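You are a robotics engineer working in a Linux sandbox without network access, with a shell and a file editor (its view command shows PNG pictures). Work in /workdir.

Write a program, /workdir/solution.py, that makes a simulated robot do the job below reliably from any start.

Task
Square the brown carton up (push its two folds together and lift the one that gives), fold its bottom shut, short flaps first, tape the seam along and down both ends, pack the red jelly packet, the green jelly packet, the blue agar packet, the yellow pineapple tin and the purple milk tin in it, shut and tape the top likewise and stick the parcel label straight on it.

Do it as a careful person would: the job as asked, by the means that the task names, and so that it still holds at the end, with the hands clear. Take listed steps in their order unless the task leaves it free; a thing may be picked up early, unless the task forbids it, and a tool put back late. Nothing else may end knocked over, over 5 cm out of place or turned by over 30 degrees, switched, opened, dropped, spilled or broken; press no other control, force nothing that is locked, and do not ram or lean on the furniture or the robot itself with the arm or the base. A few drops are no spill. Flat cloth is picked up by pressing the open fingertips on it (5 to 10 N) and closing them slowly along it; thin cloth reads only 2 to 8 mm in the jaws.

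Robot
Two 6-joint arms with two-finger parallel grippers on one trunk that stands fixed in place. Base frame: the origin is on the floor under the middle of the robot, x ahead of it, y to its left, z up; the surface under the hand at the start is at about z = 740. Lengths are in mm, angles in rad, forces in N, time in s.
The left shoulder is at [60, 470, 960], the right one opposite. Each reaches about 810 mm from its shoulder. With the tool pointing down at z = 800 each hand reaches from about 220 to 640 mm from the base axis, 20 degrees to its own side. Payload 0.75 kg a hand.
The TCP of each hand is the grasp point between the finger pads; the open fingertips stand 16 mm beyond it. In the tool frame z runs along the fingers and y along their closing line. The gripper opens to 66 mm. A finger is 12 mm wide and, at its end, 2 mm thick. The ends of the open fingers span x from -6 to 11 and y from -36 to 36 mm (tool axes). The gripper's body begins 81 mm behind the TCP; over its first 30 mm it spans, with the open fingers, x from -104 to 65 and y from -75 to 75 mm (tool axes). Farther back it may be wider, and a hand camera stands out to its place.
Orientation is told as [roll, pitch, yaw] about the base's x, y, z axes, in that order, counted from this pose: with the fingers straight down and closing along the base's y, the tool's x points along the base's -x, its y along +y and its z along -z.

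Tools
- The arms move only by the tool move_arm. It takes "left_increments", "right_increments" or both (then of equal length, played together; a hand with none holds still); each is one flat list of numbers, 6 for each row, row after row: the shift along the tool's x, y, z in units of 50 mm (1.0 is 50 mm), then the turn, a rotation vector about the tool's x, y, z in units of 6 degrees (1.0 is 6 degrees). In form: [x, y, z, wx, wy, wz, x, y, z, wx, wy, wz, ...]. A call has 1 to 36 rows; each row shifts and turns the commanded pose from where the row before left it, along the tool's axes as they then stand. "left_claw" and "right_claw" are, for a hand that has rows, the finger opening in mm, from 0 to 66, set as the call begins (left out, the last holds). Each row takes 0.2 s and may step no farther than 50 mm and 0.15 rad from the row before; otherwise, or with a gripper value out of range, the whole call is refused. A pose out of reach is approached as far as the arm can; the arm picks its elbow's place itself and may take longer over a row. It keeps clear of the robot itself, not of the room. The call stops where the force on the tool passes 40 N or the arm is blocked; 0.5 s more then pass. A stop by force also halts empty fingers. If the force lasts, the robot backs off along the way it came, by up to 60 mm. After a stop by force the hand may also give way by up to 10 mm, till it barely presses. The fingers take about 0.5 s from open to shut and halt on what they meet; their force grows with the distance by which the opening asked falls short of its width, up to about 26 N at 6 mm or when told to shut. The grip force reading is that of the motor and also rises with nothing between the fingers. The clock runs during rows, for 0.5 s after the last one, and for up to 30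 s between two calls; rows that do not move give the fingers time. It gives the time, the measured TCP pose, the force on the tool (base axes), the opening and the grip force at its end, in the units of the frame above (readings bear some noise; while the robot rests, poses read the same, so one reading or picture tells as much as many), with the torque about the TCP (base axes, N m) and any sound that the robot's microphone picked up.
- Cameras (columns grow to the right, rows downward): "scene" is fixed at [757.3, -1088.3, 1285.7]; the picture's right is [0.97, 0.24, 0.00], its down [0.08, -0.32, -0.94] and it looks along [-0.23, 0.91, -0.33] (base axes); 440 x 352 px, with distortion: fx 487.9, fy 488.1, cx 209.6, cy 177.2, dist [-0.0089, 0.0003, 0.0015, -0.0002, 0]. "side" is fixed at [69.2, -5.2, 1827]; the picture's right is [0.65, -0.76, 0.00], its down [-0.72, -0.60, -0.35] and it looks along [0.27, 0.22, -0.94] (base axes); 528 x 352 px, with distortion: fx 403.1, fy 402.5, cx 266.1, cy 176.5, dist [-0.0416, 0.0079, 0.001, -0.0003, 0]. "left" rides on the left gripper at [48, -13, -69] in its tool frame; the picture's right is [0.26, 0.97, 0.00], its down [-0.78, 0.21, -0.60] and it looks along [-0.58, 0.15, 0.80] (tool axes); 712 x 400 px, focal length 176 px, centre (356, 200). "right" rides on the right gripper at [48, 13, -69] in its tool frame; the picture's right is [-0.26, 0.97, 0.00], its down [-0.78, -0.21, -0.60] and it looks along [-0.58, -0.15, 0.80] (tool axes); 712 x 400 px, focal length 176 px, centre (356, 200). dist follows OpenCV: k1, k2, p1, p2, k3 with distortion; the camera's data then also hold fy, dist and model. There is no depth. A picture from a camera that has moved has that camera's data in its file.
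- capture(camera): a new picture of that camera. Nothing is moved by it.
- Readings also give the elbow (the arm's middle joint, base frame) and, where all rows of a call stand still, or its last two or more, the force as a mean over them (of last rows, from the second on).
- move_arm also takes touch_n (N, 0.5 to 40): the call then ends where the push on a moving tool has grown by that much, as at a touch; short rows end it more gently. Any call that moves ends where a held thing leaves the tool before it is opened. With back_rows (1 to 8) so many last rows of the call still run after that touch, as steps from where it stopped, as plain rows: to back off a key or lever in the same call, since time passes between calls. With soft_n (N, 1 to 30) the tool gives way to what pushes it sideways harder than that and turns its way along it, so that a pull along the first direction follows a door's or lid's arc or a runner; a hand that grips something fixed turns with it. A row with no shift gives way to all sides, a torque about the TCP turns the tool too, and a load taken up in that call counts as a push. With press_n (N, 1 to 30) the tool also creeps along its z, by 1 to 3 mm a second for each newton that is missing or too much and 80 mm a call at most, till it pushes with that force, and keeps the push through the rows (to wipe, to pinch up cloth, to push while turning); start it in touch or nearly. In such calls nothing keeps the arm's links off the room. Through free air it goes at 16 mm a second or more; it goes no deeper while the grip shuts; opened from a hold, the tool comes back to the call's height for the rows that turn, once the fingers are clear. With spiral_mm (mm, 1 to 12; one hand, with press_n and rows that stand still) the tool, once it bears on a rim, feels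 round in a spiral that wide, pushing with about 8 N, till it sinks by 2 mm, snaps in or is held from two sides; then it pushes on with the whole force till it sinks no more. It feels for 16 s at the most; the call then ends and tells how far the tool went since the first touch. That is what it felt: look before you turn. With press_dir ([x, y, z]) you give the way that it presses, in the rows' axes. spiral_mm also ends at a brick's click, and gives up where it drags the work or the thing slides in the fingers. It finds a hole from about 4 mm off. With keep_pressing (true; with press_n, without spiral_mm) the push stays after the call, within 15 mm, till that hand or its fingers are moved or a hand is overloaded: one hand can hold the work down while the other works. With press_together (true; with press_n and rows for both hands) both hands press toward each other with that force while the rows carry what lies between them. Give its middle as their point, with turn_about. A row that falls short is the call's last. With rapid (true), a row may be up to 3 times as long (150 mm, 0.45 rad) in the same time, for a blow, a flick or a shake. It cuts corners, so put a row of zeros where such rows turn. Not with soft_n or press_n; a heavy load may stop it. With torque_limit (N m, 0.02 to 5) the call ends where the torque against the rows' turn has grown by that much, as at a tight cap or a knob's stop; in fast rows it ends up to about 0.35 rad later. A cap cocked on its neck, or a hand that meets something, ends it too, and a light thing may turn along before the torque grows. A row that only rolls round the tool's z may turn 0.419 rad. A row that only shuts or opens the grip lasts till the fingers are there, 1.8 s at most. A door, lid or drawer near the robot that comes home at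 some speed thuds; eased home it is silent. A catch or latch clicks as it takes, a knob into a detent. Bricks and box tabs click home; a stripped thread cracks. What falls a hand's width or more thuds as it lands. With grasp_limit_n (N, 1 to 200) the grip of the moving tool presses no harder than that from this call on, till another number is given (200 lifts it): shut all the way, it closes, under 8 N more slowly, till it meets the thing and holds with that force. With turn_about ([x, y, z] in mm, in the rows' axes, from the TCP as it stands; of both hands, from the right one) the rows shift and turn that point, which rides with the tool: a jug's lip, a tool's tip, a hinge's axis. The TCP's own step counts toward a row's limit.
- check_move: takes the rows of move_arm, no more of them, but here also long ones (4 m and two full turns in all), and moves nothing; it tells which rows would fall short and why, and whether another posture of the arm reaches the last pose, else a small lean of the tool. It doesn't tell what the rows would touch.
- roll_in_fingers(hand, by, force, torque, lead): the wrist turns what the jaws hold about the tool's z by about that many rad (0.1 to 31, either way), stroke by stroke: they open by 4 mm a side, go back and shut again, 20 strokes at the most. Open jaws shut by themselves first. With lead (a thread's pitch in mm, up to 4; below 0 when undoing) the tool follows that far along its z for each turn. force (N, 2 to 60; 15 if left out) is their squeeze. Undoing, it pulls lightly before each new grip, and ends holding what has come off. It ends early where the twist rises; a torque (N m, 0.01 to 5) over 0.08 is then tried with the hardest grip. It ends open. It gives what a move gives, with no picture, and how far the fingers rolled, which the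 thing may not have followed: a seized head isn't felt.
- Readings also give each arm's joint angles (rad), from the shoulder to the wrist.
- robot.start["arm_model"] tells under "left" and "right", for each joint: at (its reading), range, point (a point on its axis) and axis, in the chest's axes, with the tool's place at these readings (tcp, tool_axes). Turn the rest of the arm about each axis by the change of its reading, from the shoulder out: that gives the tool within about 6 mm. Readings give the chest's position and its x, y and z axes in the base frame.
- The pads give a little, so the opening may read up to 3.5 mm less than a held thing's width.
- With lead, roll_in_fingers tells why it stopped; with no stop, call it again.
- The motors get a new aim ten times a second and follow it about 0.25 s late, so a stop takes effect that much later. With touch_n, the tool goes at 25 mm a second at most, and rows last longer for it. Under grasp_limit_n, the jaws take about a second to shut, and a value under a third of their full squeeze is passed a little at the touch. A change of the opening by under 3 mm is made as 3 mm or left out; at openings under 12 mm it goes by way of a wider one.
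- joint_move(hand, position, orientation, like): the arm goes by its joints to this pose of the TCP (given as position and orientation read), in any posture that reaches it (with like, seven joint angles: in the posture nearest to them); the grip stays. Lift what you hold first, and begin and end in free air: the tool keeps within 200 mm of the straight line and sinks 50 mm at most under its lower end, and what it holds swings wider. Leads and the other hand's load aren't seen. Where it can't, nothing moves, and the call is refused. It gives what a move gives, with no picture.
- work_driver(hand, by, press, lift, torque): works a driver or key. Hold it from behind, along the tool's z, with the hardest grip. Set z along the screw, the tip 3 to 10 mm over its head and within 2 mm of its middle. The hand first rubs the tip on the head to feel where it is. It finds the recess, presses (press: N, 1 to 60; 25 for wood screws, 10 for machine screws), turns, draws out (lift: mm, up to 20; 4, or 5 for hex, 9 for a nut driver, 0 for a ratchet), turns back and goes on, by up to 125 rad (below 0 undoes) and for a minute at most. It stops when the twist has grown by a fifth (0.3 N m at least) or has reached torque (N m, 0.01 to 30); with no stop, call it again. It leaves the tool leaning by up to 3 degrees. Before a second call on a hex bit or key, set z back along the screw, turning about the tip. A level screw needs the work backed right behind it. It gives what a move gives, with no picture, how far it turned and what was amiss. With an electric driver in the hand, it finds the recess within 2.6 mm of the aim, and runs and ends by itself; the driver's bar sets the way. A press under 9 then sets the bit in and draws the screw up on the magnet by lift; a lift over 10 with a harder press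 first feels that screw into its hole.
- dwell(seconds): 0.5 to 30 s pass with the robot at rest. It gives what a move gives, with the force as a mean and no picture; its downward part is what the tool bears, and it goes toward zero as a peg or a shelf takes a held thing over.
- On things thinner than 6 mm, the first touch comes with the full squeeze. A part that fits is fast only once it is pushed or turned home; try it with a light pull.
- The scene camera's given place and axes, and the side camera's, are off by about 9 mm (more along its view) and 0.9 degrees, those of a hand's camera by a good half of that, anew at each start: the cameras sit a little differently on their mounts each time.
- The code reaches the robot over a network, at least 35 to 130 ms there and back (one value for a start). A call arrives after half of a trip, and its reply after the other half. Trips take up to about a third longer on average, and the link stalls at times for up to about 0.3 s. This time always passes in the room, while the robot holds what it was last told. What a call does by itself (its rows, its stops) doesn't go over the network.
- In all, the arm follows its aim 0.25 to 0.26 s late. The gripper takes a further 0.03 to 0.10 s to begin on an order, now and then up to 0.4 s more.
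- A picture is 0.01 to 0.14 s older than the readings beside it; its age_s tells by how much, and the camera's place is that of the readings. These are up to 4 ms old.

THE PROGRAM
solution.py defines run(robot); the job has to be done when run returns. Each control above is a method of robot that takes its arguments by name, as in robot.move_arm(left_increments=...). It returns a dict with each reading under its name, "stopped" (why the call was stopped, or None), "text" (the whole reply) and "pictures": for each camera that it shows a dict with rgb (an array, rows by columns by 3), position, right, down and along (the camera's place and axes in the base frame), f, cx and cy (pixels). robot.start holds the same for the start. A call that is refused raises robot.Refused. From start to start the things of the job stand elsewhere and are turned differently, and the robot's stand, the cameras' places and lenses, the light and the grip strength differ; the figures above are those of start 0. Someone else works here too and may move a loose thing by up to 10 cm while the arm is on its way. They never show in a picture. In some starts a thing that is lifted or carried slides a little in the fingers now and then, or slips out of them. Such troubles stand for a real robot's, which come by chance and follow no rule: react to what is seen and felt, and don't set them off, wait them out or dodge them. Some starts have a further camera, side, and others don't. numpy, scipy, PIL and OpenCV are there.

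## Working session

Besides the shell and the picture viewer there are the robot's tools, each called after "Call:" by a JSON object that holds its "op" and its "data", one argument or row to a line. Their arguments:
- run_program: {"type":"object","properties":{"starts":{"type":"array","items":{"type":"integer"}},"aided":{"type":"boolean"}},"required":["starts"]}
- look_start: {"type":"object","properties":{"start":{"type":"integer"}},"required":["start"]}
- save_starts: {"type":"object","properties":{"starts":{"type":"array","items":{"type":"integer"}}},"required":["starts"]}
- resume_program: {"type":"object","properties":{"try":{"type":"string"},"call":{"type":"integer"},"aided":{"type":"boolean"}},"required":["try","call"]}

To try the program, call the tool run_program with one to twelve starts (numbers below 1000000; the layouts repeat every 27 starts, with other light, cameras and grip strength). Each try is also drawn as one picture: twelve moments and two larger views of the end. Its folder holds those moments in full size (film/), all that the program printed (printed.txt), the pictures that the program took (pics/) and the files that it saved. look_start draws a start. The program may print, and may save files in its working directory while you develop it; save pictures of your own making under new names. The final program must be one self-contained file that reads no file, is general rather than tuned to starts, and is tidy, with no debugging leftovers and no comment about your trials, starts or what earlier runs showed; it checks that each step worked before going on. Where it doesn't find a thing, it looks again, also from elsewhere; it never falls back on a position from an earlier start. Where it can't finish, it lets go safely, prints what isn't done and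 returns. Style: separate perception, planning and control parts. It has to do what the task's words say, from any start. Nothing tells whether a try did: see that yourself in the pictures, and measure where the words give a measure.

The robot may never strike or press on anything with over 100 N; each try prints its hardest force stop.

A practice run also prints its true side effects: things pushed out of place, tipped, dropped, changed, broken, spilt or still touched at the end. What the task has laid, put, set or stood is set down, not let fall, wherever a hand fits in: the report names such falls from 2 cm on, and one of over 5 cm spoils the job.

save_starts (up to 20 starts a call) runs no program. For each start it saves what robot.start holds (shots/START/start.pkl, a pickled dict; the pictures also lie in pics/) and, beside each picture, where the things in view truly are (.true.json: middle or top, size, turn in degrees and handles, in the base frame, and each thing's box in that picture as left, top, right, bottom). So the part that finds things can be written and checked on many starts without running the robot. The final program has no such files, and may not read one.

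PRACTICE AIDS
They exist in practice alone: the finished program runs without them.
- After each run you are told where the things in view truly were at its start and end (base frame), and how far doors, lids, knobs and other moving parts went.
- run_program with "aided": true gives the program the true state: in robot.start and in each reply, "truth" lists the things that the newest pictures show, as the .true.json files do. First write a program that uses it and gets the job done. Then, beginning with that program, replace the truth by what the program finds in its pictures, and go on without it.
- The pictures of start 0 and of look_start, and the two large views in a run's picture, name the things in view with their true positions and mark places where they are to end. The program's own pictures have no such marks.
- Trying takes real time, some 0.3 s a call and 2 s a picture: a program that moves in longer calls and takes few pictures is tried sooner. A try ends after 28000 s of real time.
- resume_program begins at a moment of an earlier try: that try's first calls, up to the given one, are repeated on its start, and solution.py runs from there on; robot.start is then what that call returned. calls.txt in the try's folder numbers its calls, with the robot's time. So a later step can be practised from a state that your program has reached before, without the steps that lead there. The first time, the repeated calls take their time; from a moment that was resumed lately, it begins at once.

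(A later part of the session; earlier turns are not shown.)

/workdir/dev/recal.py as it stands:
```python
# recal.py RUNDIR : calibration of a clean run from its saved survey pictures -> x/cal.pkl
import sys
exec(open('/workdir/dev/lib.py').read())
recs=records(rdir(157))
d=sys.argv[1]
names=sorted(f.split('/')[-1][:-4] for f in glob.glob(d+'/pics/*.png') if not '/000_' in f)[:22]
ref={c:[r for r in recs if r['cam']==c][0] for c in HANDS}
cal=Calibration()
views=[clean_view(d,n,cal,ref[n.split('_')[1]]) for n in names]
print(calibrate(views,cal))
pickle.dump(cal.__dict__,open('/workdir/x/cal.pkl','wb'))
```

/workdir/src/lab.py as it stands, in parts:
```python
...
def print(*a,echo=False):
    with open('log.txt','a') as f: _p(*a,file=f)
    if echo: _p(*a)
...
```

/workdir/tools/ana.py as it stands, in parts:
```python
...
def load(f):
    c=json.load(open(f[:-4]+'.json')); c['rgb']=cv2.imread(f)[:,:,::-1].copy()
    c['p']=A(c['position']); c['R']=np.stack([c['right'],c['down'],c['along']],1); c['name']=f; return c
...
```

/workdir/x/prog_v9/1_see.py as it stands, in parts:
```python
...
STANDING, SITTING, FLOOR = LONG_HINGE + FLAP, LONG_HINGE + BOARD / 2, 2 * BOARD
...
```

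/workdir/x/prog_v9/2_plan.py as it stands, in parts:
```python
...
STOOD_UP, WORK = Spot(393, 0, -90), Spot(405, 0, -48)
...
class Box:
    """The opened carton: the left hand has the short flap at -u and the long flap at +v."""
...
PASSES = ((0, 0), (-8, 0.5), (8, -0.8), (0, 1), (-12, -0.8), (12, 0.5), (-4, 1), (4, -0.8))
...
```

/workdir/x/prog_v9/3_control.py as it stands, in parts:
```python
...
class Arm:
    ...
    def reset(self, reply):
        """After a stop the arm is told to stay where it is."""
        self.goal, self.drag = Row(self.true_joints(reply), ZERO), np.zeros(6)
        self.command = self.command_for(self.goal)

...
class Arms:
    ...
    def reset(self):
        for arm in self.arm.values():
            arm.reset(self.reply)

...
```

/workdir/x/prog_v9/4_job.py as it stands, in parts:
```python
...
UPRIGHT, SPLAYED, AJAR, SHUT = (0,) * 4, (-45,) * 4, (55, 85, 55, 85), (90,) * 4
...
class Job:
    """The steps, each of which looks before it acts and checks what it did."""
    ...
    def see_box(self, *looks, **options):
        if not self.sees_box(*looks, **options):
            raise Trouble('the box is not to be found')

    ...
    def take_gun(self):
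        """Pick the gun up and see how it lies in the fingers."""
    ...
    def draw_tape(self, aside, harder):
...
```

View /workdir/view/m.png

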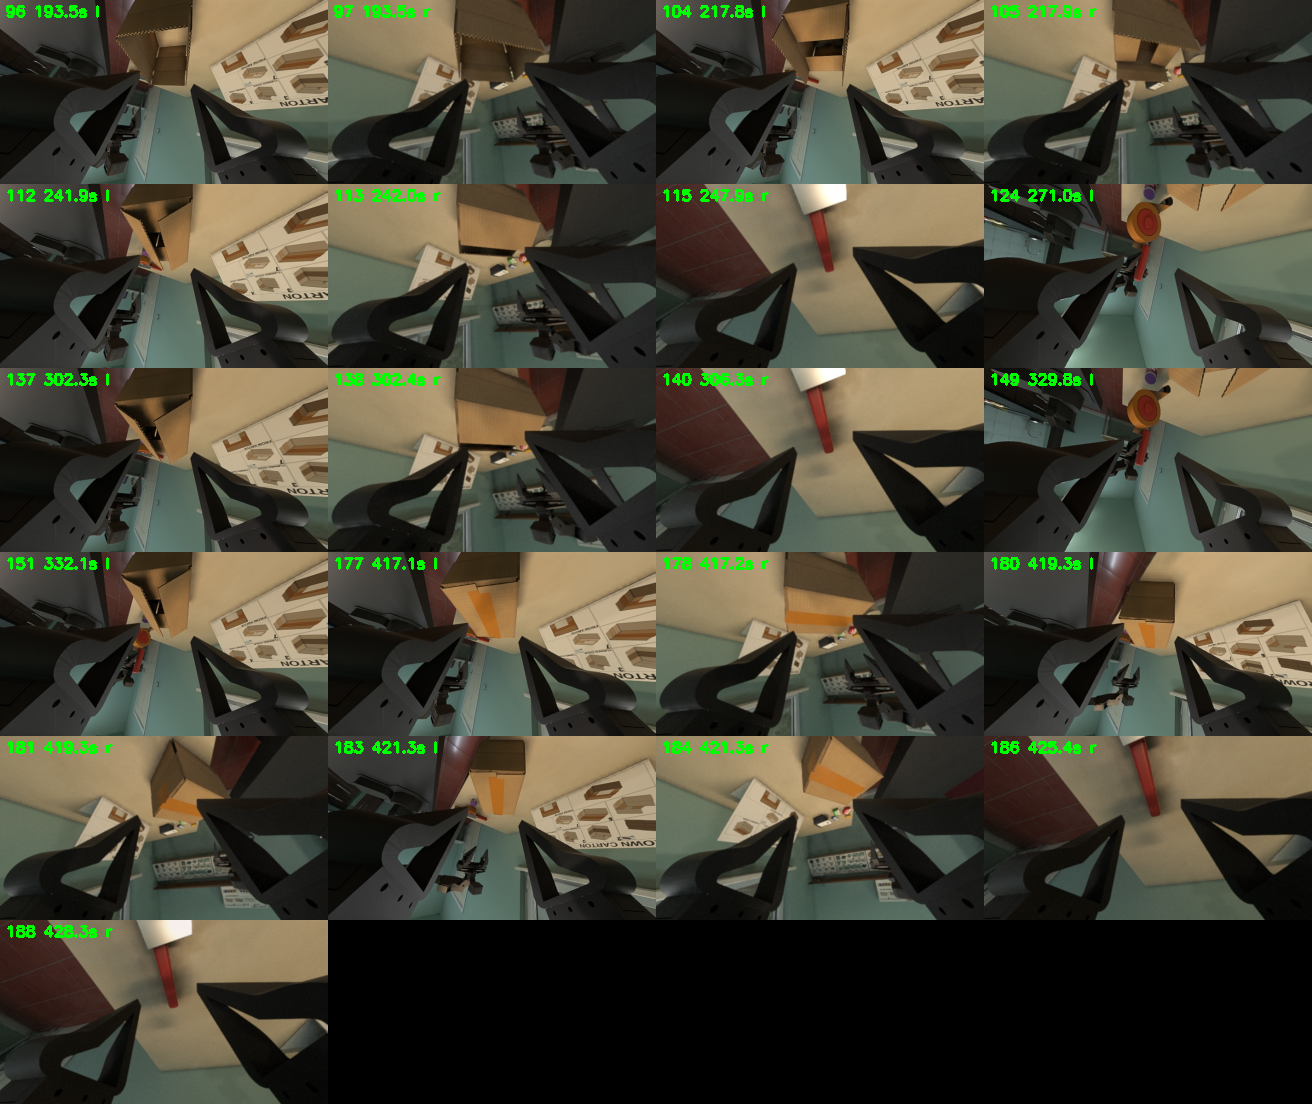

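```bash
cd /workdir && grep -n "PASSES" prog/*.py; awk '/^def gun_taking/,/^def to_corners/' prog/2_plan.py
```

```text
prog/2_plan.py:537:PASSES = ((0, 0), (-8, 0.5), (8, -0.8), (0, 1), (-12, -0.8), (12, 0.5), (-4, 1), (4, -0.8))
prog/4_job.py:506:            self.draw_tape(*PASSES[number])
prog/4_job.py:521:        self.repeat('the tape does not hold', act, done, len(PASSES))
def gun_taking(spot, slid=0.0):
    """The flipped gun swings to its working angle, and from there on turns with the hand."""
    return [gun_held(spot, True, TAPE_GRIP + slid, rise, min(0, 90 - GUN_TILT - rise), -rise / 4)
            for rise in (0, 12, 25, 37, 45, 65)]


def gun_tipping(R, p, room):
    """Onto the handle of a gun that stands on its roll, over toward a place with room, and off it again."""
    handle, foot = p - 70 * R[:, 0], p + R @ vec(*HUB, 0) - ROLL_RADIUS * Z
    sides = sorted((R[:, 2], -R[:, 2]), key=lambda side: side @ (foot - room.at()))
    for tilt, side, quarter in product((0, 25, -25), sides, (90, -90)):
        pivot, hand = foot + 25 * side, aim(heading(side) + quarter, tilt)
        leans = (about(np.cross(Z, side), angle) for angle in (0, 13, 26, 39, 52))
        ways = [reaching(pivot + lean @ (handle - pivot), lean @ hand, PAD) for lean in leans]
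        ways = [drawn_back(ways[0], 70), *ways, drawn_back(ways[-1], 50)]
        if passable('right', ways):
            return ways
    raise Unreachable('the tape gun stands out of reach')


def gun_upright(spot):
    """Hanging over its place, well in from the table's edge."""
    return reaching(spot.at(-15, 0, 270), aim(spot.yaw, GUN_TILT), PAD)


# ---- Squaring the carton and standing it up --------------------------------------------

CORNER, FLANK, FINGER_WIDTH = vec(-6, 0, TIP), vec(-6, 0, TIP - 12), 12.0
POKES = ((17, 46), (24, 40), (12, 50))
STOOD_UP, WORK = Spot(393, 0, -90), Spot(405, 0, -48)


def free_stretch(goods):
    """The y of the nearest goods on the right and on the left of the carton."""
    ys = [spot.y for spot in goods]
    return max([-500] + [y for y in ys if y < -100]), min([400] + [y for y in ys if y > 0])


def squaring_place(goods):
    """Where both arms reach the flat carton's folds and both hands clear the goods."""
    right, left = free_stretch(goods)
    return Spot(430, np.clip((right + 410 + left - 266) / 2, -70, 120), -90)


def tube_place(goods, label):
    return Spot(465, np.clip(min(free_stretch(goods)[1] - 280, label.y - 350), -95, 0), -90)


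def pressing_flat(spot, height, push=ZERO):
    """The fingertips on top of the flat carton."""
    return {hand: reaching(spot.at(u, -35, height), aim(spot.yaw + 90 - s * 90, 24), push=push)
            for (hand, s), u in zip(SIDES, (-50, 190))}


def dragging(start, end):
    steps = []
    for share in (0.02, 0.25, 0.5, 0.75, 1):
        now, ahead = (pressing_flat(start.toward(end, k), 10) for k in (share, share + 0.01))
        steps.append({hand: replace(way, push=1.5 * unit(ahead[hand].p - way.p) - 4 * Z) for hand, way in now.items()})
    return both(steps)


def squeezing(a, b, tilts, squeeze, apart=0.0, down=(0, 0), contacts=(CORNER, CORNER)):
    """The left fingertips at a and the right ones at b, pushing toward each other."""
    line = unit(b - a)
    return {hand: reaching(point - s * apart * unit(line * (1, 1, 0)), aim(heading(s * line), tilt), contact,
                           s * squeeze * line - weight * Z)
            for (hand, s), point, tilt, weight, contact in zip(SIDES, (a, b), tilts, down, contacts)}


def flat_folds(spot, poke, squeeze, lifted=0.0, apart=0.0, down=0.0):
    """The flat carton between the hands; it gives most easily when poked between its layers.

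    poke holds the tilts that bring the fingers' corners to that height as they stand on the table.
    """
    left, right = (FINGER_WIDTH * sin(tilt) for tilt in poke)
    a = spot.at(-LENGTH / 2, 0, left + 5 * lifted)
    b = spot.at(LENGTH / 2 + WIDTH - 10 * lifted ** 2, 0, right + 85 * lifted)
    return squeezing(a, b, (poke[0] + 12 * lifted, poke[1] - 14 * lifted), squeeze, apart, (down, down))


def open_folds(spot, shear, tipped, squeeze, apart=0.0, down=0.0):
    """The opened carton between the hands, tipped up about its lower right crease."""
    crease, rise = spot.at(LENGTH / 2, 0, BOARD + min(3, tipped)), shear - tipped
    tilts = max(17 + min(18, tipped), rise - 40), 8 + 0.4 * tipped
    skin = BOARD * sin(rise) * spot.U
    a = crease + LENGTH * (Z * sin(tipped) - spot.U * cos(tipped)) - skin
    b = crease + WIDTH * (Z * sin(rise) + spot.U * cos(rise)) + skin
    a[2] = max(a[2], TABLE + FINGER_WIDTH * sin(tilts[0]))
    b += spot.U * (TIP - FLANK[2]) * max(0, sin(tilts[1] + rise - 90))
    return squeezing(a, b, tilts, squeeze, apart, (down, 0), (CORNER, FLANK))


def pushing_open(spot, shear):
    """The right fold is pushed up along its arc, as far as the left hand leaves room."""
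    return both([open_folds(spot, angle, 0, 3, down=1) for angle in np.linspace(shear, max(shear, 66), 4)])


def overbending(start, end, shear):
    """Card springs back, so it is bent as far past square as it goes."""
    states = ((max(78, shear + 8), 10, 5), (max(94, shear + 16), 28, 5), (115, 42, 5), (135, 50, 6), (135, 50, 13))
    return both([open_folds(start.toward(end, min(1, n / 3)), *state) for n, state in enumerate(states)])


def letting_out(spot):
    states = ((125, 40, 4), (108, 25, 3), (95, 14, 2), (85, 6, 1), (80, 6, 0, 20))
    return both([open_folds(spot, *state) for state in states])


def pinch(spot, middle, tumble=90.0, tilt=24.0, beyond=0.0):
    """Both hands on the short flaps, or so far beyond; at tumble 0 these point at the robot, at 90 up."""
    up = about(spot.U, -tumble) @ -spot.V
    return {hand: Way(spot.at(-s * (LENGTH + BOARD) / 2, 0, middle) + (SHORT_HINGE + 60 + beyond) * up,
                      aim(spot.yaw + 90, tilt)) for hand, s in SIDES}


def to_lying_flaps(tube):
    """From the robot's side onto the short flaps of the lying carton."""
    high, near, there = (pinch(spot, HALF_WIDTH, 0, tilt) for spot, tilt in
                         ((tube.shifted(v=-50), 30), (tube, 55), (tube, 65)))
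    return [{hand: raised(drawn_back(high[hand], 15), 140) for hand in HANDS},
            {hand: drawn_back(near[hand], 45) for hand in HANDS},
            {hand: drawn_back(there[hand], 25) for hand in HANDS}, there]


def tumbling(start, end):
    return both([pinch(start.toward(end, a / 90), STANDING * sin(a) + HALF_WIDTH * cos(a) + 14 - a / 15, a, 65 - a)
                 for a in range(0, 91, 10)])


def carrying(start, end, middle):
    return both([pinch(start.toward(end, share), middle + 10) for share in (0, 0.25, 0.5, 0.75, 1)])


def in_corners(spot, height, inset, spread=0.0):
    """Closed fingers inside two opposite corners of the open box, pushing outward."""
    return {hand: reaching(spot.at(-s * (LENGTH / 2 - inset - 3), s * (WIDTH / 2 - inset), height),
                           aim(spot.yaw + 48 - s * 45, 14, -s * 45), push=s * spread * unit(spot.V - spot.U))
            for hand, s in SIDES}


def sliding(start, end):
    return both([in_corners(start, 62, 32)] + [in_corners(start.toward(end, k / 4), 62, 13, 4) for k in range(5)]
                + [in_corners(end, 62, 30), in_corners(end, 130, 32)])


def box_glance(spot, top, number=0, afar=False):
    """Both cameras on the box, each from its own side; from afar they leave room to work at it."""
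    azimuth, tilt, distance = (84, 42, 330) if afar else (72, 32, 200)
    return {hand: glance(spot.at(height=top - 40), aim(-s * azimuth, tilt), (-20, 0, distance), number)
            for hand, s in SIDES}


# ---- Flaps -----------------------------------------------------------------------------

@dataclass(frozen=True)
class Box:
    """The opened carton: the left hand has the short flap at -u and the long flap at +v."""
    spot: Spot
    middle: float

    @property
    def top(self):
        return self.middle + LONG_HINGE + BOARD / 2

    def tips(self, u, v, over, azimuth, tilt, down=0.0):
        """The fingertips so far over the shut box's top."""
        return reaching(self.spot.at(u, v, self.top + over), aim(azimuth, tilt), push=-down * Z)

    def on_flap(self, hand, long, angle, radius, R, force=0.0, face=1):
        """The fingertips on a flap's outer (1) or inner (-1) face."""
        s = dict(SIDES)[hand]
        out, side, hinge = (s * self.spot.V, WIDTH, LONG_HINGE) if long else (-s * self.spot.U, LENGTH, SHORT_HINGE)
        normal = face * (out * cos(angle) + Z * sin(angle))
        point = (self.spot.at(height=self.middle + hinge - 1) + out * (side + BOARD) / 2
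                 + radius * (Z * cos(angle) - out * sin(angle)) + 6.5 * normal)
        return reaching(point, R, push=-force * normal)

    def straddling(self, states):
        """Both hands, closing along the box; a state is u, v, height over the top, tilt and push inward."""
        return both([{hand: replace(self.tips(-s * u, v, over, self.spot.yaw + 90, tilt), push=s * force * self.spot.U)
                      for hand, s in SIDES} for u, v, over, tilt, force in states])


OVER_SHORT_FLAP = ((156, 10, 87, 25, 0),)
SHORT_FLAP_IN = ((156, 22, 42, 18, 0), (135, 22, 39, 18, 3), (109, 22, 34, 18, 5.5), (102, 22, 23, 18, 5),
                 (104, 22, 7, 18, 2), (104, 22, -30, 18, 0))
SHORT_FLAP_DOWN = ((104, 22, 60, 18, 0), (104, 22, -30, 18, 0))
OFF_SHORT_FLAP = ((99, 22, 22, 18, 0), (120, 10, 92, 25, 0))


def folding_long(box, hand, start):
    """Closed fingers push a long flap from outside until it lies flat."""
    R = aim(-dict(SIDES)[hand] * 90, 45)
    return [box.on_flap(hand, True, angle, 56, R, np.interp(angle, (-60, 0, 12, 88), (0, 1.5, 3, 6)))
            for angle in range(start, 91, 15)]


def outside_long(box, hand, v, over):
    """Over a long flap's edge and down on its outer side."""
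    s = dict(SIDES)[hand]
    return [box.tips(-s * 20, s * v, 100, -s * 90, 45), box.tips(0, s * v, over, -s * 90, 45)]


def off_long(box, hand):
    s = dict(SIDES)[hand]
    return [box.tips(0, s * 30, 42, -s * 90, 45), box.tips(-s * 30, s * 60, 95, -s * 90, 45)]


def splaying(box, long, start):
    """From inside, the flaps are bent outward to make room for the hands."""
    def axes(hand):
        return aim(-60 if hand == 'left' else 70, 35) if long else aim(box.spot.yaw + 90, 22)
    steps = [{hand: box.on_flap(hand, long, angle, 55, axes(hand), 2 * (angle <= 0), -1) for hand in HANDS}
             for angle in (start, 0, -20, -40, -60, -80)]
    return both([{hand: raised(way, 45) for hand, way in steps[0].items()}] + steps
                + [{hand: raised(way, 85) for hand, way in steps[-2].items()}])


def on_short(box, hand, angle, radius):
    force = np.interp(angle, (-60, 0, 90), (0, 1.5, 2))
    return box.on_flap(hand, False, angle, radius, aim(-dict(SIDES)[hand] * 90, 50), force)


def folding_short(box):
    """The splayed short flaps of the full box are pushed in with closed fingers."""
    outside = [{hand: box.tips(-s * 192, 0, over, -s * 90, 50) for hand, s in SIDES} for over in (115, 14)]
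    return both(outside + [{hand: on_short(box, hand, angle, min(62, 63 - angle / 6)) for hand in HANDS}
                           for angle in (-65, -45, -30, -15, 0, 20, 40, 60, 80, 100, 114)])


def off_short(box):
    """The left hand eases its short flap; the right one leaves its own."""
    return {'left': on_short(box, 'left', 97, 40),
            'right': [box.tips(66, 0, 6, 90, 50), box.tips(80, 0, 66, 90, 50)]}


def bridging(box):
    """The right hand's open fingers come down on both short flaps."""
    return [box.tips(u, -35, over, box.spot.yaw + 90, 25)
            for u, over in ((30, 66), (22, 31), (16, 11), (6, -2), (4, -20))]


def to_far_long(box):
    return [box.tips(-75, 0, 16, -90, 50), box.tips(-110, 0, 96, -90, 50), *outside_long(box, 'left', 165, 20)]


def holding_far_long(box):
    """The left hand, keeping to its own side, folds the far long flap half way; then down, and holds it."""
    ways = folding_long(replace(box, spot=box.spot.shifted(u=-33)), 'left', -60)
    return ways[:8], ways[8:] + [replace(ways[-1], push=-14 * Z)]


def off_bridge(box):
    """The right hand leans away from the left one as it rises."""
    return [box.tips(0, -44, 14, box.spot.yaw + 90, 34), box.tips(8, -95, 70, box.spot.yaw + 100, 40),
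            outside_long(box, 'right', 165, 20)[0]]


# ---- Taping ----------------------------------------------------------------------------

# The roller's way: u, v, height over the top, the gun's lean, push along u, push down.
# v makes up for how far the arm gives sideways under these pushes.
OVER_FIRST_EDGE = ((-122, -6, -4, 5, 2, 0), (-122, -3, 28, 8, 1, 0), (-90, 0, 28, 8, 0.5, 0))
ALONG_SEAM = ((-90, 0, 12, 8, 0.5, 14), (-70, 0, 12, 8, 2.5, 13), (0, 1, 12, 15, 2.5, 13), (96, 2, 12, 45, 2.5, 9))
DOWN_SECOND_END = ((100, 2, 13, 58, 3, 0), (138, 2, 13, 62, 3, 0), (138, 2, -11, 66, 1, 2), (121, 2, -13, 68, -8, 1),
                   (121, 2, -58, 68, -8, 2))
CUTTING = ((121, 2, -56, 34, -5, 0),)
OFF_SECOND_END = ((160, 2, -56, 40, 0, 0), (190, -100, 41, 20, 0, 0))

# One pass after another: how far to the side of the seam it aims, and how much harder it begins.
PASSES = ((0, 0), (-8, 0.5), (8, -0.8), (0, 1), (-12, -0.8), (12, 0.5), (-4, 1), (4, -0.8))


def to_first_end(box):
    places = ((-150, -140, 160 - box.top), (-150, -60, max(-57, 75 - box.top)), (-140, -6, -57))
    return [(*place, 0, 0, 0) for place in places]


def on_first_end(grip, harder):
    """Onto the wall and up it. Too light a push lays no tape, and too hard a one pries weak fingers open."""
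    push = np.interp(grip, (22, 30), (9, 10.5)) + harder
    return ((-123, -6, -57, 0, 0, 0), (-121, -10, -57, -3, push, 0)), ((-121, -10, -6, 0, push, 0),)


def on_seam(grip, harder):
    """Onto the seam, a little way along it and on to its end. Weak fingers let the gun swing, so they push less."""
    share, swing = np.interp(grip, (22, 30), (0.75, 1)) + harder / 10, np.interp(grip, (22, 30), (4, 0))
    states = [(u, v + swing, *rest, share * down) for u, v, *rest, down in ALONG_SEAM]
    return states[:1], states[1:2], states[2:]


def rolling(box, hold, states, aside):
    spot = box.spot.shifted(v=aside)
    return [reaching(spot.at(u, v, box.top + over), about(spot.V, lean) @ aim(spot.yaw + 90, hold.tilt), hold.roller,
                     along * spot.U - down * Z) for u, v, over, lean, along, down in states]


def landing(box):
    """The left hand's open fingers press both long flaps down, then lean out of the gun's way."""
    yaw = box.spot.yaw
    return [box.tips(30, 0, over, yaw + swivel, tilt, down) for over, swivel, tilt, down in (
        (85, -18, 28, 0), (46, -18, 28, 2), (8, -18, 28, 8), (7, -42, 35, 6), (7, -60, 50, 6), (5, -65, 55, 17))]


def making_way(box):
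    yaw = box.spot.yaw
    return [box.tips(30, 0, 9, yaw - 65, 55), box.tips(30, 15, 51, yaw - 65, 55), box.tips(-10, 110, 91, yaw - 52, 55)]


def steadying(box):
    return [box.tips(-35, 0, over, box.spot.yaw - 27, 45, down) for over, down in ((61, 0), (16, 0), (5, 4), (3, 20))]


SHOWING_GUN = reaching(vec(428, -262, TABLE + 270), aim(75, GUN_TILT), PAD)


def fit_to_tape(hold):
    return abs(hold.tilt - USUAL_HOLD.tilt) < 7 and np.linalg.norm(hold.roller - USUAL_HOLD.roller) < 20


def gun_glance(number):
    return {'left': glance(SHOWING_GUN.p - 60 * Z, aim(-80, 55), (-30, 0, 250), number)}


def end_glances(box, number):
    """Each camera on the end of the box that lies on its side."""
    return {hand: glance(box.spot.at(-s * 95, 0, box.top - 30), aim(azimuth, 32), (-20, 0, 175), number)
            for (hand, s), azimuth in zip(SIDES, (-65, 85))}


# ---- Turning the box over --------------------------------------------------------------

def by_corners(spot, middle, roll, pitch, apart=1.0, squeeze=0.0, spin=180.0):
    """Open fingers astride two opposite corners; the box is rolled about the line between them."""
    diagonal = HALF_LENGTH * spot.U - HALF_WIDTH * spot.V
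    rolled = about(unit(diagonal), roll)
    ways = {}
    for hand, s in SIDES:
        inward = s * unit(spot.U - spot.V)
        R = rolled @ aim(heading(inward), 90 - pitch, -s * spin)
        point = spot.at(height=middle) + rolled @ (-s * diagonal + (33 - apart) * inward - 22 * Z)
        ways[hand] = reaching(point, R, push=s * squeeze * unit(diagonal))
    return ways


def to_corners(spot):
```

```bash
cd /workdir && cat prog/3_control.py; cat dev/go.sh; cat x/probe4.py; ls x dev
```

```text
# ======================================================================================
# Control
# ======================================================================================

JOINT_STIFFNESS = vec(75, 270, 200, 75, 150, 11) * 1000
MAX_ROWS = 36


class Stopped(Mishap):
    """The robot refused a move or ended it early."""


@dataclass
class Load:
    """What a hand carries, and the point at which it pushes (tool axes)."""
    weight: float = 0.0
    middle: np.ndarray = field(default_factory=ZERO.copy)
    contact: np.ndarray = field(default_factory=ZERO.copy)


class Arm:
    """Turns true joint angles and wanted pushes into commands for one soft arm."""

    def __init__(self, hand, calibration):
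        self.hand = hand
        self.calibration = calibration
        self.load = Load()
        self.command = self.goal = self.drag = None

    def true_joints(self, reply):
        return read_joints(reply, self.hand) + self.calibration.joints(self.hand)

    def reset(self, reply):
        """After a stop the arm is told to stay where it is."""
        self.goal, self.drag = Row(self.true_joints(reply), ZERO), np.zeros(6)
        self.command = self.command_for(self.goal)

    def lead(self, posture, q):
        """How far the command has to lie ahead to make up for sag and friction."""
        upper, fore = np.sin(q[1] + ELBOW_OFFSET), np.sin(q[1] + q[2])
        along = posture.axes @ np.cross(Z, posture.R[:, 2])
        across = posture.axes @ np.cross(Z, posture.R[:, 0])
        sag = vec(0, -17.3 * upper - 8.9 * fore - 3.4 * along[1], -6.9 * fore - 4.9 * along[2],
                  -6.8 * along[3] + 3.4 * across[3], -4.2 * along[4] + 2 * across[4], 0)
        friction = vec(2, 6.5 + 13 * abs(upper), 7 + 2 * along[2], 3.5, 3.5, 3.5)
        return (sag + friction * self.drag) / 1000

    def command_for(self, row):
        posture = forward(self.hand, row.q)
        lift = self.load.weight * Z
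        torque = (np.cross(posture.R @ self.load.contact, row.push)
                  + np.cross(posture.R @ self.load.middle, lift))
        give = posture.jacobian(posture.p).T @ np.r_[row.push + lift, torque] / JOINT_STIFFNESS
        q = row.q - self.calibration.joints(self.hand) + self.lead(posture, row.q) + give
        aimed = forward(self.hand, q)
        return aimed.p, aimed.R

    def advance(self, row):
        """The shift and turn, in the robot's units, that lead on to this row."""
        self.drag = np.clip(self.drag + (row.q - self.goal.q) / 0.004, -1, 1)
        (p0, R0), (p1, R1) = self.command, self.command_for(row)
        shift, spin = R0.T @ (p1 - p0), rotvec(R0.T @ R1)
        shift *= min(1, 49.5 / max(np.linalg.norm(shift), 1e-9))
        spin *= min(1, 0.148 / max(np.linalg.norm(spin), 1e-9))
        self.command, self.goal = (p0 + R0 @ shift, R0 @ turn(spin)), row
        return [*(shift / 50), *(spin / (6 * DEG))]


class Arms:
    """Both arms: plays planned ways and tells how they went."""

    def __init__(self, robot, calibration):
        self.robot = robot
        self.reply = robot.start
        self.arm = {hand: Arm(hand, calibration) for hand in HANDS}
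        self.reset()

    def reset(self):
        for arm in self.arm.values():
            arm.reset(self.reply)

    def call(self, control, **arguments):
        try:
            self.reply = control(**arguments)
            reason = self.reply['stopped'] or next((key for key in self.reply if 'out of reach' in key), None)
        except self.robot.Refused as refusal:
            reason = f'refused: {refusal}'
        if reason:
            self.reset()
            raise Stopped(reason)

    def pose(self, hand):
        return forward(hand, self.arm[hand].true_joints(self.reply))

    def goal(self, hand):
        row = self.arm[hand].goal
        posture = forward(hand, row.q)
        return Way(posture.p, posture.R, row.push, wrist_up=row.q[4] < 0)

    def lag(self, hand):
        """From where the hand should be to where it is."""
        return self.pose(hand).p - self.goal(hand).p

    def gap(self, hand):
        return self.reply[hand + '_finger_gap']

    def grip(self, hand):
        return self.reply[hand + '_finger_force']

    def carry(self, hand, load=None):
        self.arm[hand].load = load or Load()

    def jump(self, hand, q):
        """A move by the joints, after which the commanded pose is known."""
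        arm = self.arm[hand]
        arm.goal, arm.drag = Row(q, ZERO), np.zeros(6)
        p, R = arm.command = arm.command_for(arm.goal)
        like = np.insert(for_hand(hand, q), 2, 0.0)
        angles = Rotation.from_matrix(R @ DOWN).as_euler('xyz')
        self.call(self.robot.joint_move, hand=hand, position=p.tolist(), orientation=angles.tolist(),
                  like=like.tolist())

    def move(self, ways, step=25.0, spin=6.0, hold=0, claw=None, grip=None, touch=None):
        """Play ways ({hand: way or list}) together.

        claw is one opening or {hand: opening}; grip limits the squeeze; a push of touch stops the move.
        """
        rows = plan_rows({hand: self.arm[hand].goal for hand in ways}, ways, step, spin)
        options = {name: force for name, force in (('grasp_limit_n', grip), ('touch_n', touch)) if force}
        if claw is not None:
            openings = claw if isinstance(claw, dict) else dict.fromkeys(ways, claw)
            options.update({hand + '_claw': float(gap) for hand, gap in openings.items()})
        rows += rows[-1:] * hold
        for first in range(0, len(rows), MAX_ROWS):
            for hand in ways:
                options[hand + '_increments'] = [float(x) for row in rows[first:first + MAX_ROWS]
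                                                 for x in self.arm[hand].advance(row[hand])]
            self.call(self.robot.move_arm, **options)

    def travel(self, ways, height, claw=None):
        """Go to poses by way of a height over the table; a wrist that has to flip does so up there."""
        for hand, way in ways.items():
            if way.wrist_up != self.goal(hand).wrist_up:
                self.move({hand: highest(hand, self.goal(hand), height)})
                above = highest(hand, way, height)
                self.jump(hand, solve(hand, above.p, above.R, above.wrist_up))
        self.move({hand: over_the_top(hand, self.goal(hand), way, height) for hand, way in ways.items()},
                  step=40, spin=8, hold=1, claw=claw)

    def rest(self, *hands):
        self.travel({hand: at_joints(hand, REST) for hand in hands}, 290)

    def stay(self, hands, rows, claw=None, grip=None):
        self.move({hand: self.goal(hand) for hand in hands}, hold=rows - 1, claw=claw, grip=grip)

    def shift(self, hand, by, **options):
        goal = self.goal(hand)
        self.move({hand: replace(goal, p=goal.p + by, push=ZERO)}, **options)

    def wait(self, seconds):
        self.call(self.robot.dwell, seconds=seconds)

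    def view(self, hand):
        picture = self.robot.capture(camera=hand)['pictures'][hand]
        return View(hand, read_joints(self.reply, hand), self.gap(hand), picture, self.arm[hand].calibration)

#!/bin/bash
# go.sh "last stage or list" "peek stages" [experiment file]: resumes by itself from the matching saved state
cd /workdir
cat > /tmp/go.py <<Q
PEEK = set('$2'.split()); WATCH = '$WATCH'.split()
ALL = 'survey park_gun square stand_up fold_bottom tape1 turn_box fill fold_top tape2 return_gun stick_label'.split()
STAGES = '$1'.split()
if len(STAGES) == 1 and STAGES[0] in ALL: STAGES = ALL[:ALL.index(STAGES[0]) + 1]
def variant():
    n = int(open('/tmp/variant').read()); open('/tmp/variant', 'w').write(str(n + 1)); log('variant', n); return n
$([ -n "$3" ] && cat $3)
def run(robot): develop(robot, STAGES)
Q
echo ${V:-0} > /tmp/variant
dev/build.sh dev/harness.py /tmp/go.py
def develop(robot, stages):
    R = Spy(robot); job = Job(R); R.tag = 'p'; arms = job.arms
    job.calibration.__dict__.update(pickle.load(open('/workdir/x/cal.pkl', 'rb')))
    arms.carry('right', Load(GUN_WEIGHT, GUN_MIDDLE)); arms.reset()
    a, b = arms.goal('right'), gun_upright(Spot(485, -570, 0))
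    def pk():
        for cam in ('right', 'scene'):
            R.capture(camera=cam); t = R.seen.get('red tape gun')
            if t:
                P = arms.pose('right'); log('     gun', t['centre'], t['tilt'], t.get('foot_top_z'), 'in tool', P.R.T @ (np.array(t['centre']) - P.p), 'handle', P.R.T @ (np.array(t['handles'][0]) - P.p)); return
    pk()
    for k in (0.2, 0.4, 0.6, 0.7, 0.8, 0.9, 1, 1, 1):
        try: arms.move({'right': Way(a.p + (b.p - a.p) * k, a.R @ turn(rotvec(a.R.T @ b.R) * k))}, step=10)
        except Stopped: pk(); break
        pk()
dev:
build.sh
callpics.py
calls.sh
dry.py
dryjob.py
ed.py
ends.py
go.sh
harness.py
laystat.py
letgos.py
lg.sh
lib.py
recal.py
roller.py
sq.py
survey.py
tapestat.py
tapestat2.py
x.sh

x:
body.py
bridge.py
cal.pkl
cal154_1049.pkl
chk.py
drop.py
dryfall.py
e.py
e_short.py
fallen.py
final_v1.py
final_v2.py
final_v4.py
final_v5.py
final_v6.py
final_v7.py
final_v8.py
final_v9.py
foldfail.py
foldfail2.py
foldmid.py
mem.py
pitch.py
probe.py
probe2.py
probe3.py
probe4.py
prog_v1b
prog_v2
prog_v3
prog_v4
prog_v5
prog_v6
prog_v7
prog_v8
prog_v9
rescue.py
s1.py
s2.py
seam.py
seam2.py
seam3.py
seam4.py
seam5.py
t1.py
t1087.py
t2.py
t3.py
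t4.py
t5.py
t5b.py
tapev.py
tip.py
tumble.py
tumble2.py
```

```bash
cd /workdir && cat dev/harness.py | head -120; cat > solution.py <<'E'
def run(robot):
    r = robot.start
    for k in ('time', 'right_position', 'right_orientation', 'right_force', 'right_finger_gap', 'right_finger_force', 'left_position', 'left_force', 'stopped'):
        print(k, r.get(k))
    print(r['text'][:600])
    for cam in ('scene', 'side', 'left', 'right'):
        try:
            rep = robot.capture(camera=cam)
        except robot.Refused:
            continue
        if cam == 'scene':
            for t in rep.get('truth', []):
                if 'carton' in t['name'] or 'gun' in t['name']:
                    print({k: v for k, v in t.items() if k in ('name', 'centre', 'tilt', 'turn', 'handles')})
E
```

```text
# ---------------------------------------------------------------- development harness
import os, pickle, glob, time, builtins
np.set_printoptions(precision=1, suppress=True, linewidth=220)
def log(*a):
    if os.getcwd().startswith('/workdir/runs'):
        with open('log.txt', 'a') as f: builtins.print(*a, file=f)
    else: builtins.print(*a)
class Spy:
    def __init__(s, robot, n=0):
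        s.r = robot; s.start = robot.start; s.n = n; s.Refused = robot.Refused; s.last = robot.start
        s.truth = {t['name']: t for t in robot.start.get('truth', [])}; s.seen = dict(s.truth); s.tag = ''; s.pic = 0
    def __getattr__(s, name):
        def call(**k):
            r = getattr(s.r, name)(**k); s.n += 1
            if name == 'capture':
                s.seen = {t['name']: t for t in r.get('truth', [])}; s.truth.update(s.seen)
                c = k['camera']; p = r['pictures'][c]
                with open('views.pkl', 'ab') as f:
                    pickle.dump(dict(n=s.n, cam=c, tag=s.tag, seen=s.seen, reply={a: b for a, b in s.last.items() if a not in ('pictures', 'truth', 'text', 'arm_model')}, pic={a: b for a, b in p.items() if a != 'rgb'}), f)
            else: s.last = r
            return r
        return call
_move = Arms.move
def _logged(s, ways, *a, **k):
    err = None
    try: _move(s, ways, *a, **k)
    except Stopped as e: err = e
    r = s.reply; out = []
    for h in ways:
        P = s.pose(h); w = ways[h][-1] if isinstance(ways[h], list) else ways[h]
        out.append(f"{h[0]} {np.round(P.p).astype(int)} e{np.round(P.p - w.p).astype(int)} F{np.round(r[h + '_force']).astype(int)} g{r[h + '_finger_gap']:.0f}/{r[h + '_finger_force']:.0f}")
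    log(f"#{s.robot.n} {s.robot.tag}", ' | '.join(out).replace('[ ', '[').replace('  ', ' ').replace('  ', ' '), r.get('heard') or '', 'STOP ' + str(err)[:110] if err else '')
    if err: raise err
Arms.move = _logged
def fmt(x):
    if isinstance(x, Spot): return '(%.0f,%.0f,%.0f)' % astuple(x)
    if isinstance(x, Fit): return f'{np.round(x.values).astype(int)} m{x.match:.2f} n{x.count} s{x.spread[:3].max():.1f}'
    return str(x)
_bf = best_fit
def best_fit(views, build, guesses, spread, kind, *a, **k):
    f = _bf(views, build, guesses, spread, kind, *a, **k); log('   fit', kind, fmt(f)); return f
WATCH = None
def carton_truth(T):
    t = T.get('brown carton') or dict(centre='', yaw=0, tilt='')
    g = lambda n: '%.0f' % T[n]['now'] if n in T else '?'
    return f"{t['centre']} y{t['yaw']:.0f} t{t['tilt']} sh {g('brown carton right wall')} " + ' '.join(e[0] + ':' + ','.join(g(f'brown carton {w} {e} flap') for w in ('front', 'right', 'back', 'left')) for e in ('bottom', 'top'))
def peek(R, cam='scene'):
    R.capture(camera=cam); T = R.seen
    log('      T', carton_truth(T) if 'gun' not in R.tag else '', *[f"{n}{t['centre']} y{t['yaw']} t{t['tilt']}" for n, t in T.items() if WATCH and any(w in n for w in WATCH) and 'centre' in t and 'yaw' in t])
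PEEK = set()
_mv = Arms.move
def _peeking(s, *a, **k):
    try: _mv(s, *a, **k)
    finally:
        if s.robot.tag in PEEK: peek(s.robot)
Arms.move = _peeking
_lg = Job.let_go
def _let_go(s):
    import sys; log('   LETGO', repr(sys.exc_info()[1])[:100]); _lg(s)
Job.let_go = _let_go
def _watch(name):
    f = globals()[name]
    def g(*a, **k):
        r = f(*a, **k)
        if not r if name != 'shows_tape' else r: log('   CHECK', name, r)
        return r
    globals()[name] = g
for _n in 'shows_in_box seam_is_taped ends_are_taped shows_tape fit_to_tape'.split(): _watch(_n)
def has_slid(before, after):
    v = cv2.matchTemplate(after.rgb[72:193, 252:458], before.rgb[90:175, 270:440], cv2.TM_CCOEFF_NORMED).max(); log('   SLID', round(v, 2)); return v < 0.6
def fingerprint(r): return np.r_[r['time'], r['left_position'], r['right_position']]
def develop(robot, stages, resume=None):
    R = Spy(robot); job = Job(R)
    if robot.start['time'] > 0:
        best = None
        for f in sorted(glob.glob('/workdir/runs/*/after_*.pkl'))[-400:]:
            st = pickle.load(open(f, 'rb'))
            if 'print' in st: d = np.abs(st['print'] - fingerprint(robot.start)).sum()
            else:
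                try: d = 0.3 + abs(float(open(os.path.dirname(f) + '/calls.txt').readlines()[st['n'] - 1].split()[1]) - robot.start['time'])
                except Exception: continue
            if best is None or d < best[0]: best = (d, f, st)
        d, f, state = best; done = f.split('after_')[1][:-4]; log('RESUMED', f[14:], round(d, 2))
        if d > 2: print('NO MATCH', d); return
        if done in stages: stages = stages[stages.index(done) + 1:]
        R.n = state['n']; job.calibration.__dict__.update(state['cal'])
        for k, v in state['job'].items(): setattr(job, k, thaw(v))
        for h in HANDS:
            a = job.arms.arm[h]; a.command, q, push, a.drag, load = state['arm'][h]; a.goal = Row(q, push); a.load = Load(*load)
    for name in stages:
        R.tag = name
        try: getattr(job, name.rstrip('12'))()
        except Trouble as e:
            log('TROUBLE', name, repr(e)); print('TROUBLE', name, repr(e)); peek(R); return job
        log('DONE', name, R.n, carton_truth(R.truth)); print(name, R.n, end='; ')
        pickle.dump(dict(n=R.n, print=fingerprint(R.last), cal=job.calibration.__dict__, job={k: freeze(v) for k, v in job.__dict__.items() if k not in ('arms', 'calibration', 'views', 'set_down')},
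                         arm={h: (a.command, a.goal.q, a.goal.push, a.drag, astuple(a.load)) for h, a in job.arms.arm.items()}), open(f'after_{name}.pkl', 'wb'))
    return job
def freeze(v):
    if isinstance(v, Box): return ('Box', (freeze(v.spot), v.middle))
    if isinstance(v, (Spot, Good, Hold)): return (type(v).__name__, astuple(v))
    if isinstance(v, dict): return ('dict', [(freeze(a), freeze(b)) for a, b in v.items()])
    return ('raw', v)
def thaw(v):
    if v[0] == 'Box': return Box(thaw(v[1][0]), v[1][1])
    return v[1] if v[0] == 'raw' else {thaw(a): thaw(b) for a, b in v[1]} if v[0] == 'dict' else globals()[v[0]](*v[1])
```

Call:
{"op": "resume_program", "data": {
  "try": "187_start1098",
  "call": 216,
  "aided": true
}}

```text
start 1098: the program ran to its end; ended at 519 s after 4 calls; force stops 0; side effects: pc gun is still touched; picture: runs/188_start1098/film.png
truly, at the start (base frame, mm): brown carton middle [497.0, 183.0, 742.0], turned -111.0 degrees; red jelly packet middle [362.0, 437.0, 755.0], turned -110.0 degrees; brown carton inside top [460.0, 197.0, 818.0], turned -111.0 degrees; green jelly packet middle [448.0, 411.0, 755.0], turned -86.0 degrees; blue agar packet middle [477.0, 528.0, 752.0], turned -67.0 degrees; yellow pineapple tin middle [351.0, 531.0, 758.0], turned -106.0 degrees; purple milk tin middle [423.0, -285.0, 757.0], turned -108.0 degrees; parcel label middle [577.0, 463.0, 815.0], turned -76.0 degrees; brown carton right bottom flap middle [357.0, 44.0, 744.0], turned to -0.0 degrees (shut 90.0, open 0.0); brown carton back bottom flap middle [364.0, 74.0, 751.0], turned to 0.0 degrees (shut 90.0, open 0.0); brown carton back wall middle [442.0, 43.0, 751.0], turned to 178.0 degrees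 (shut 90.0, open 0.0); brown carton back top flap middle [521.0, 13.0, 751.0], turned to 0.0 degrees (shut 90.0, open 0.0); brown carton front bottom flap middle [419.0, 213.0, 742.0], turned to 0.0 degrees (shut 90.0, open 0.0); brown carton left bottom flap middle [433.0, 240.0, 748.0], turned to 0.0 degrees (shut 90.0, open 0.0); brown carton left wall middle [508.0, 211.0, 748.0], turned to 2.0 degrees (shut 90.0, open 0.0); red tape gun middle [510.0, -165.0, 769.0], turned 10.0 degrees
truly, at the end (base frame, mm): brown carton middle [551.0, -284.0, 861.0], turned -48.0 degrees; red jelly packet middle [362.0, 437.0, 755.0], turned -110.0 degrees; brown carton inside top [608.0, -232.0, 901.0], turned -48.0 degrees; green jelly packet middle [448.0, 411.0, 755.0], turned -86.0 degrees; blue agar packet middle [477.0, 528.0, 752.0], turned -67.0 degrees; yellow pineapple tin middle [351.0, 531.0, 758.0], turned -106.0 degrees; purple milk tin middle [405.0, -288.0, 757.0], turned -122.0 degrees; parcel label middle [577.0, 463.0, 815.0], turned -76.0 degrees; red tape gun middle [474.0, -197.0, 1092.0], turned 121.0 degrees; brown carton front bottom flap middle [579.0, -258.0, 907.0], turned to 90.4 degrees (shut 90.0, open 0.0); brown carton left bottom flap middle [563.0, -184.0, 899.0], turned to 96.6 degrees (shut 90.0, open 0.0); brown carton left wall middle [539.0, -155.0, 861.0], turned to 87.4 degrees (shut 90.0, open 0.0); brown carton left top flap middle [539.0, -155.0, 782.0], turned to 0.0 degrees (shut 90.0, open 0.0); brown carton back bottom flap middle [641.0, -212.0, 907.0], turned to 90.3 degrees (shut 90.0, open 0.0); brown carton right bottom flap middle [657.0, -285.0, 899.0], turned to 96.8 degrees (shut 90.0, open 0.0); brown carton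 back wall middle [670.0, -186.0, 861.0], turned to 92.6 degrees (shut 90.0, open 0.0)
truly, parts that move: brown carton right bottom flap turns from 90 (shut) to 0 (open) degrees: -0 at the start, -1.5 to 172 on the way, 96.8 at the end; brown carton back bottom flap turns from 90 (shut) to 0 (open) degrees: 0 at the start, 0 to 90.5 on the way, 90.3 at the end; brown carton back wall turns from 90 (shut) to 0 (open) degrees: 178 at the start, 45 to 178 on the way, 92.6 at the end; brown carton back top flap turns from 90 (shut) to 0 (open) degrees: 0 at the start, -0.5 to 2.9 on the way, 0.2 at the end; brown carton front bottom flap turns from 90 (shut) to 0 (open) degrees: 0 at the start, 0 to 90.5 on the way, 90.4 at the end; brown carton left bottom flap turns from 90 (shut) to 0 (open) degrees: 0 at the start, -1.9 to 172 on the way, 96.6 at the end; brown carton left wall turns from 90 (shut) to 0 (open) degrees: 2 at the start, 2 to 135 on the way, 87.4 at the end; brown carton left top flap turns from 90 (shut) to 0 (open) degrees: 0 at the start, 0 to 0 on the way, 0 at the end
time 518.6
right_position [497.1, -226.7, 1149.4]
right_orientation [0.415, -0.818, 0.49]
right_force [10.5, 2.5, -1.0]
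right_finger_gap 21.6
right_finger_force 31.8
left_position [372.1, 54.2, 886.1]
left_force [-0.8, 1.2, 1.7]
stopped None
time: 518.6
left_position: [372.1, 54.2, 886.1]
left_orientation: [-0.104, -0.718, -1.155]
left_force: [-0.8, 1.2, 1.7]
left_wrist_torque: [-0.03, -0.04, 0.03]
left_finger_gap: 65.6
left_finger_force: 0.1
left_joint angles: [0.803, 0.367, 0.0, 1.861, 0.927, 0.415, -1.164]
left_elbow: [173.1, 352.8, 1218.8]
right_position: [497.1, -226.7, 1149.4]
right_orientation: [0.415, -0.818, 0.49]
right_force: [10.5, 2.5, -1.0]
right_wrist_torque: [-0.04, -0.24, -0.06]
right_finger_gap: 21.6
right_finger_force: 31.8
right_joint angles: [0.297, 0.049, 0.0, 1.464, 0.672, 0.998, -0.562]
right_elbow: [130.9, 
{'name': 'brown carton inside'}
{'name': 'red tape gun', 'centre': [474.0, -197.0, 1093.0], 'tilt': 86, 'handles': [[502.0, -235.0, 1175.0]]}
{'name': 'brown carton front bottom flap', 'centre': [579.0, -258.0, 907.0], 'handles': [[579.0, -213.0, 907.0]]}
{'name': 'brown carton left bottom flap', 'centre': [563.0, -184.0, 899.0], 'handles': [[601.0, -192.0, 895.0]]}
{'name': 'brown carton left wall', 'centre': [539.0, -155.0, 861.0]}
{'name': 'brown carton left top flap', 'centre': [539.0, -155.0, 782.0], 'handles': [[539.0, -155.0, 752.0]]}
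{'name': 'brown carton back bottom flap', 'centre': [641.0, -212.0, 907.0], 'handles': [[642.0, -257.0, 907.0]]}
{'name': 'brown carton back wall', 'centre': [670.0, -186.0, 861.0]}
{'name': 'brown carton front top flap', 'centre': [551.0, -283.0, 778.0], 'handles': [[551.0, -283.0, 748.0]]}
{'name': 'brown carton back top flap', 'centre': [670.0, -186.0, 778.0], 'handles': [[670.0, -186.0, 748.0]]}
```

```bash
cd /workdir && cat > /tmp/probe_body.py <<'E'
def develop(robot, stages):
    R = Spy(robot); job = Job(R); R.tag = 'tape1'; arms = job.arms
    job.calibration.__dict__.update(pickle.load(open('/workdir/x/cal.pkl', 'rb')))
    arms.reset()
    job.gun = job.gun_place = GP; job.flipped = True; job.box = Box(WORK, STANDING); job.flaps = SHUT
    job.see_box(SHUT, kind='taped card')
    job.take_gun()
    log('hold', job.hold)
    job.see_box(job.flaps, kind='taped card', hands=['left'])
    job.draw_tape(*PASSES[2])
E
python3 dev/recal.py runs/187_start1098; grep -n -A12 "^def gun_park" prog/2_plan.py; grep -n "USUAL_HOLD" prog/*.py
```

```text
Spot(x=np.float64(497.3756801294321), y=np.float64(184.70205988434284), yaw=np.float64(-111.26469183006915))
202:def gun_park(goods):
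203-    """A place for the gun beyond whatever stands on the right."""
204-    return Spot(485, min(-430, min(spot.y for spot in goods) - 135), 0)
205-
206-
207-def gun_return(home):
208-    """The gun's own place, or a finger's width off it where the box has come to stand close by."""
209-    return replace(home, y=home.y - np.clip(home.y + 215, 0, 15))
210-
211-
212-def gun_held(spot, flipped, grip, rise=0.0, pitch=0.0, nearer=0.0, pad=PAD_HEIGHT):
213-    """The fingers on the handle, so far from the gun's middle, which is raised about its roller.
214-
prog/1_see.py:311:USUAL_HOLD = Hold(53.0, 47.0, 40.0)
prog/1_see.py:695:    found = best_fit(views, lambda v: Hold(*v).model(tool), [astuple(USUAL_HOLD)], (8, 10, 10), 'gun',
prog/2_plan.py:199:GUN_TILT = USUAL_HOLD.tilt
prog/2_plan.py:584:    return abs(hold.tilt - USUAL_HOLD.tilt) < 7 and np.linalg.norm(hold.roller - USUAL_HOLD.roller) < 20
```

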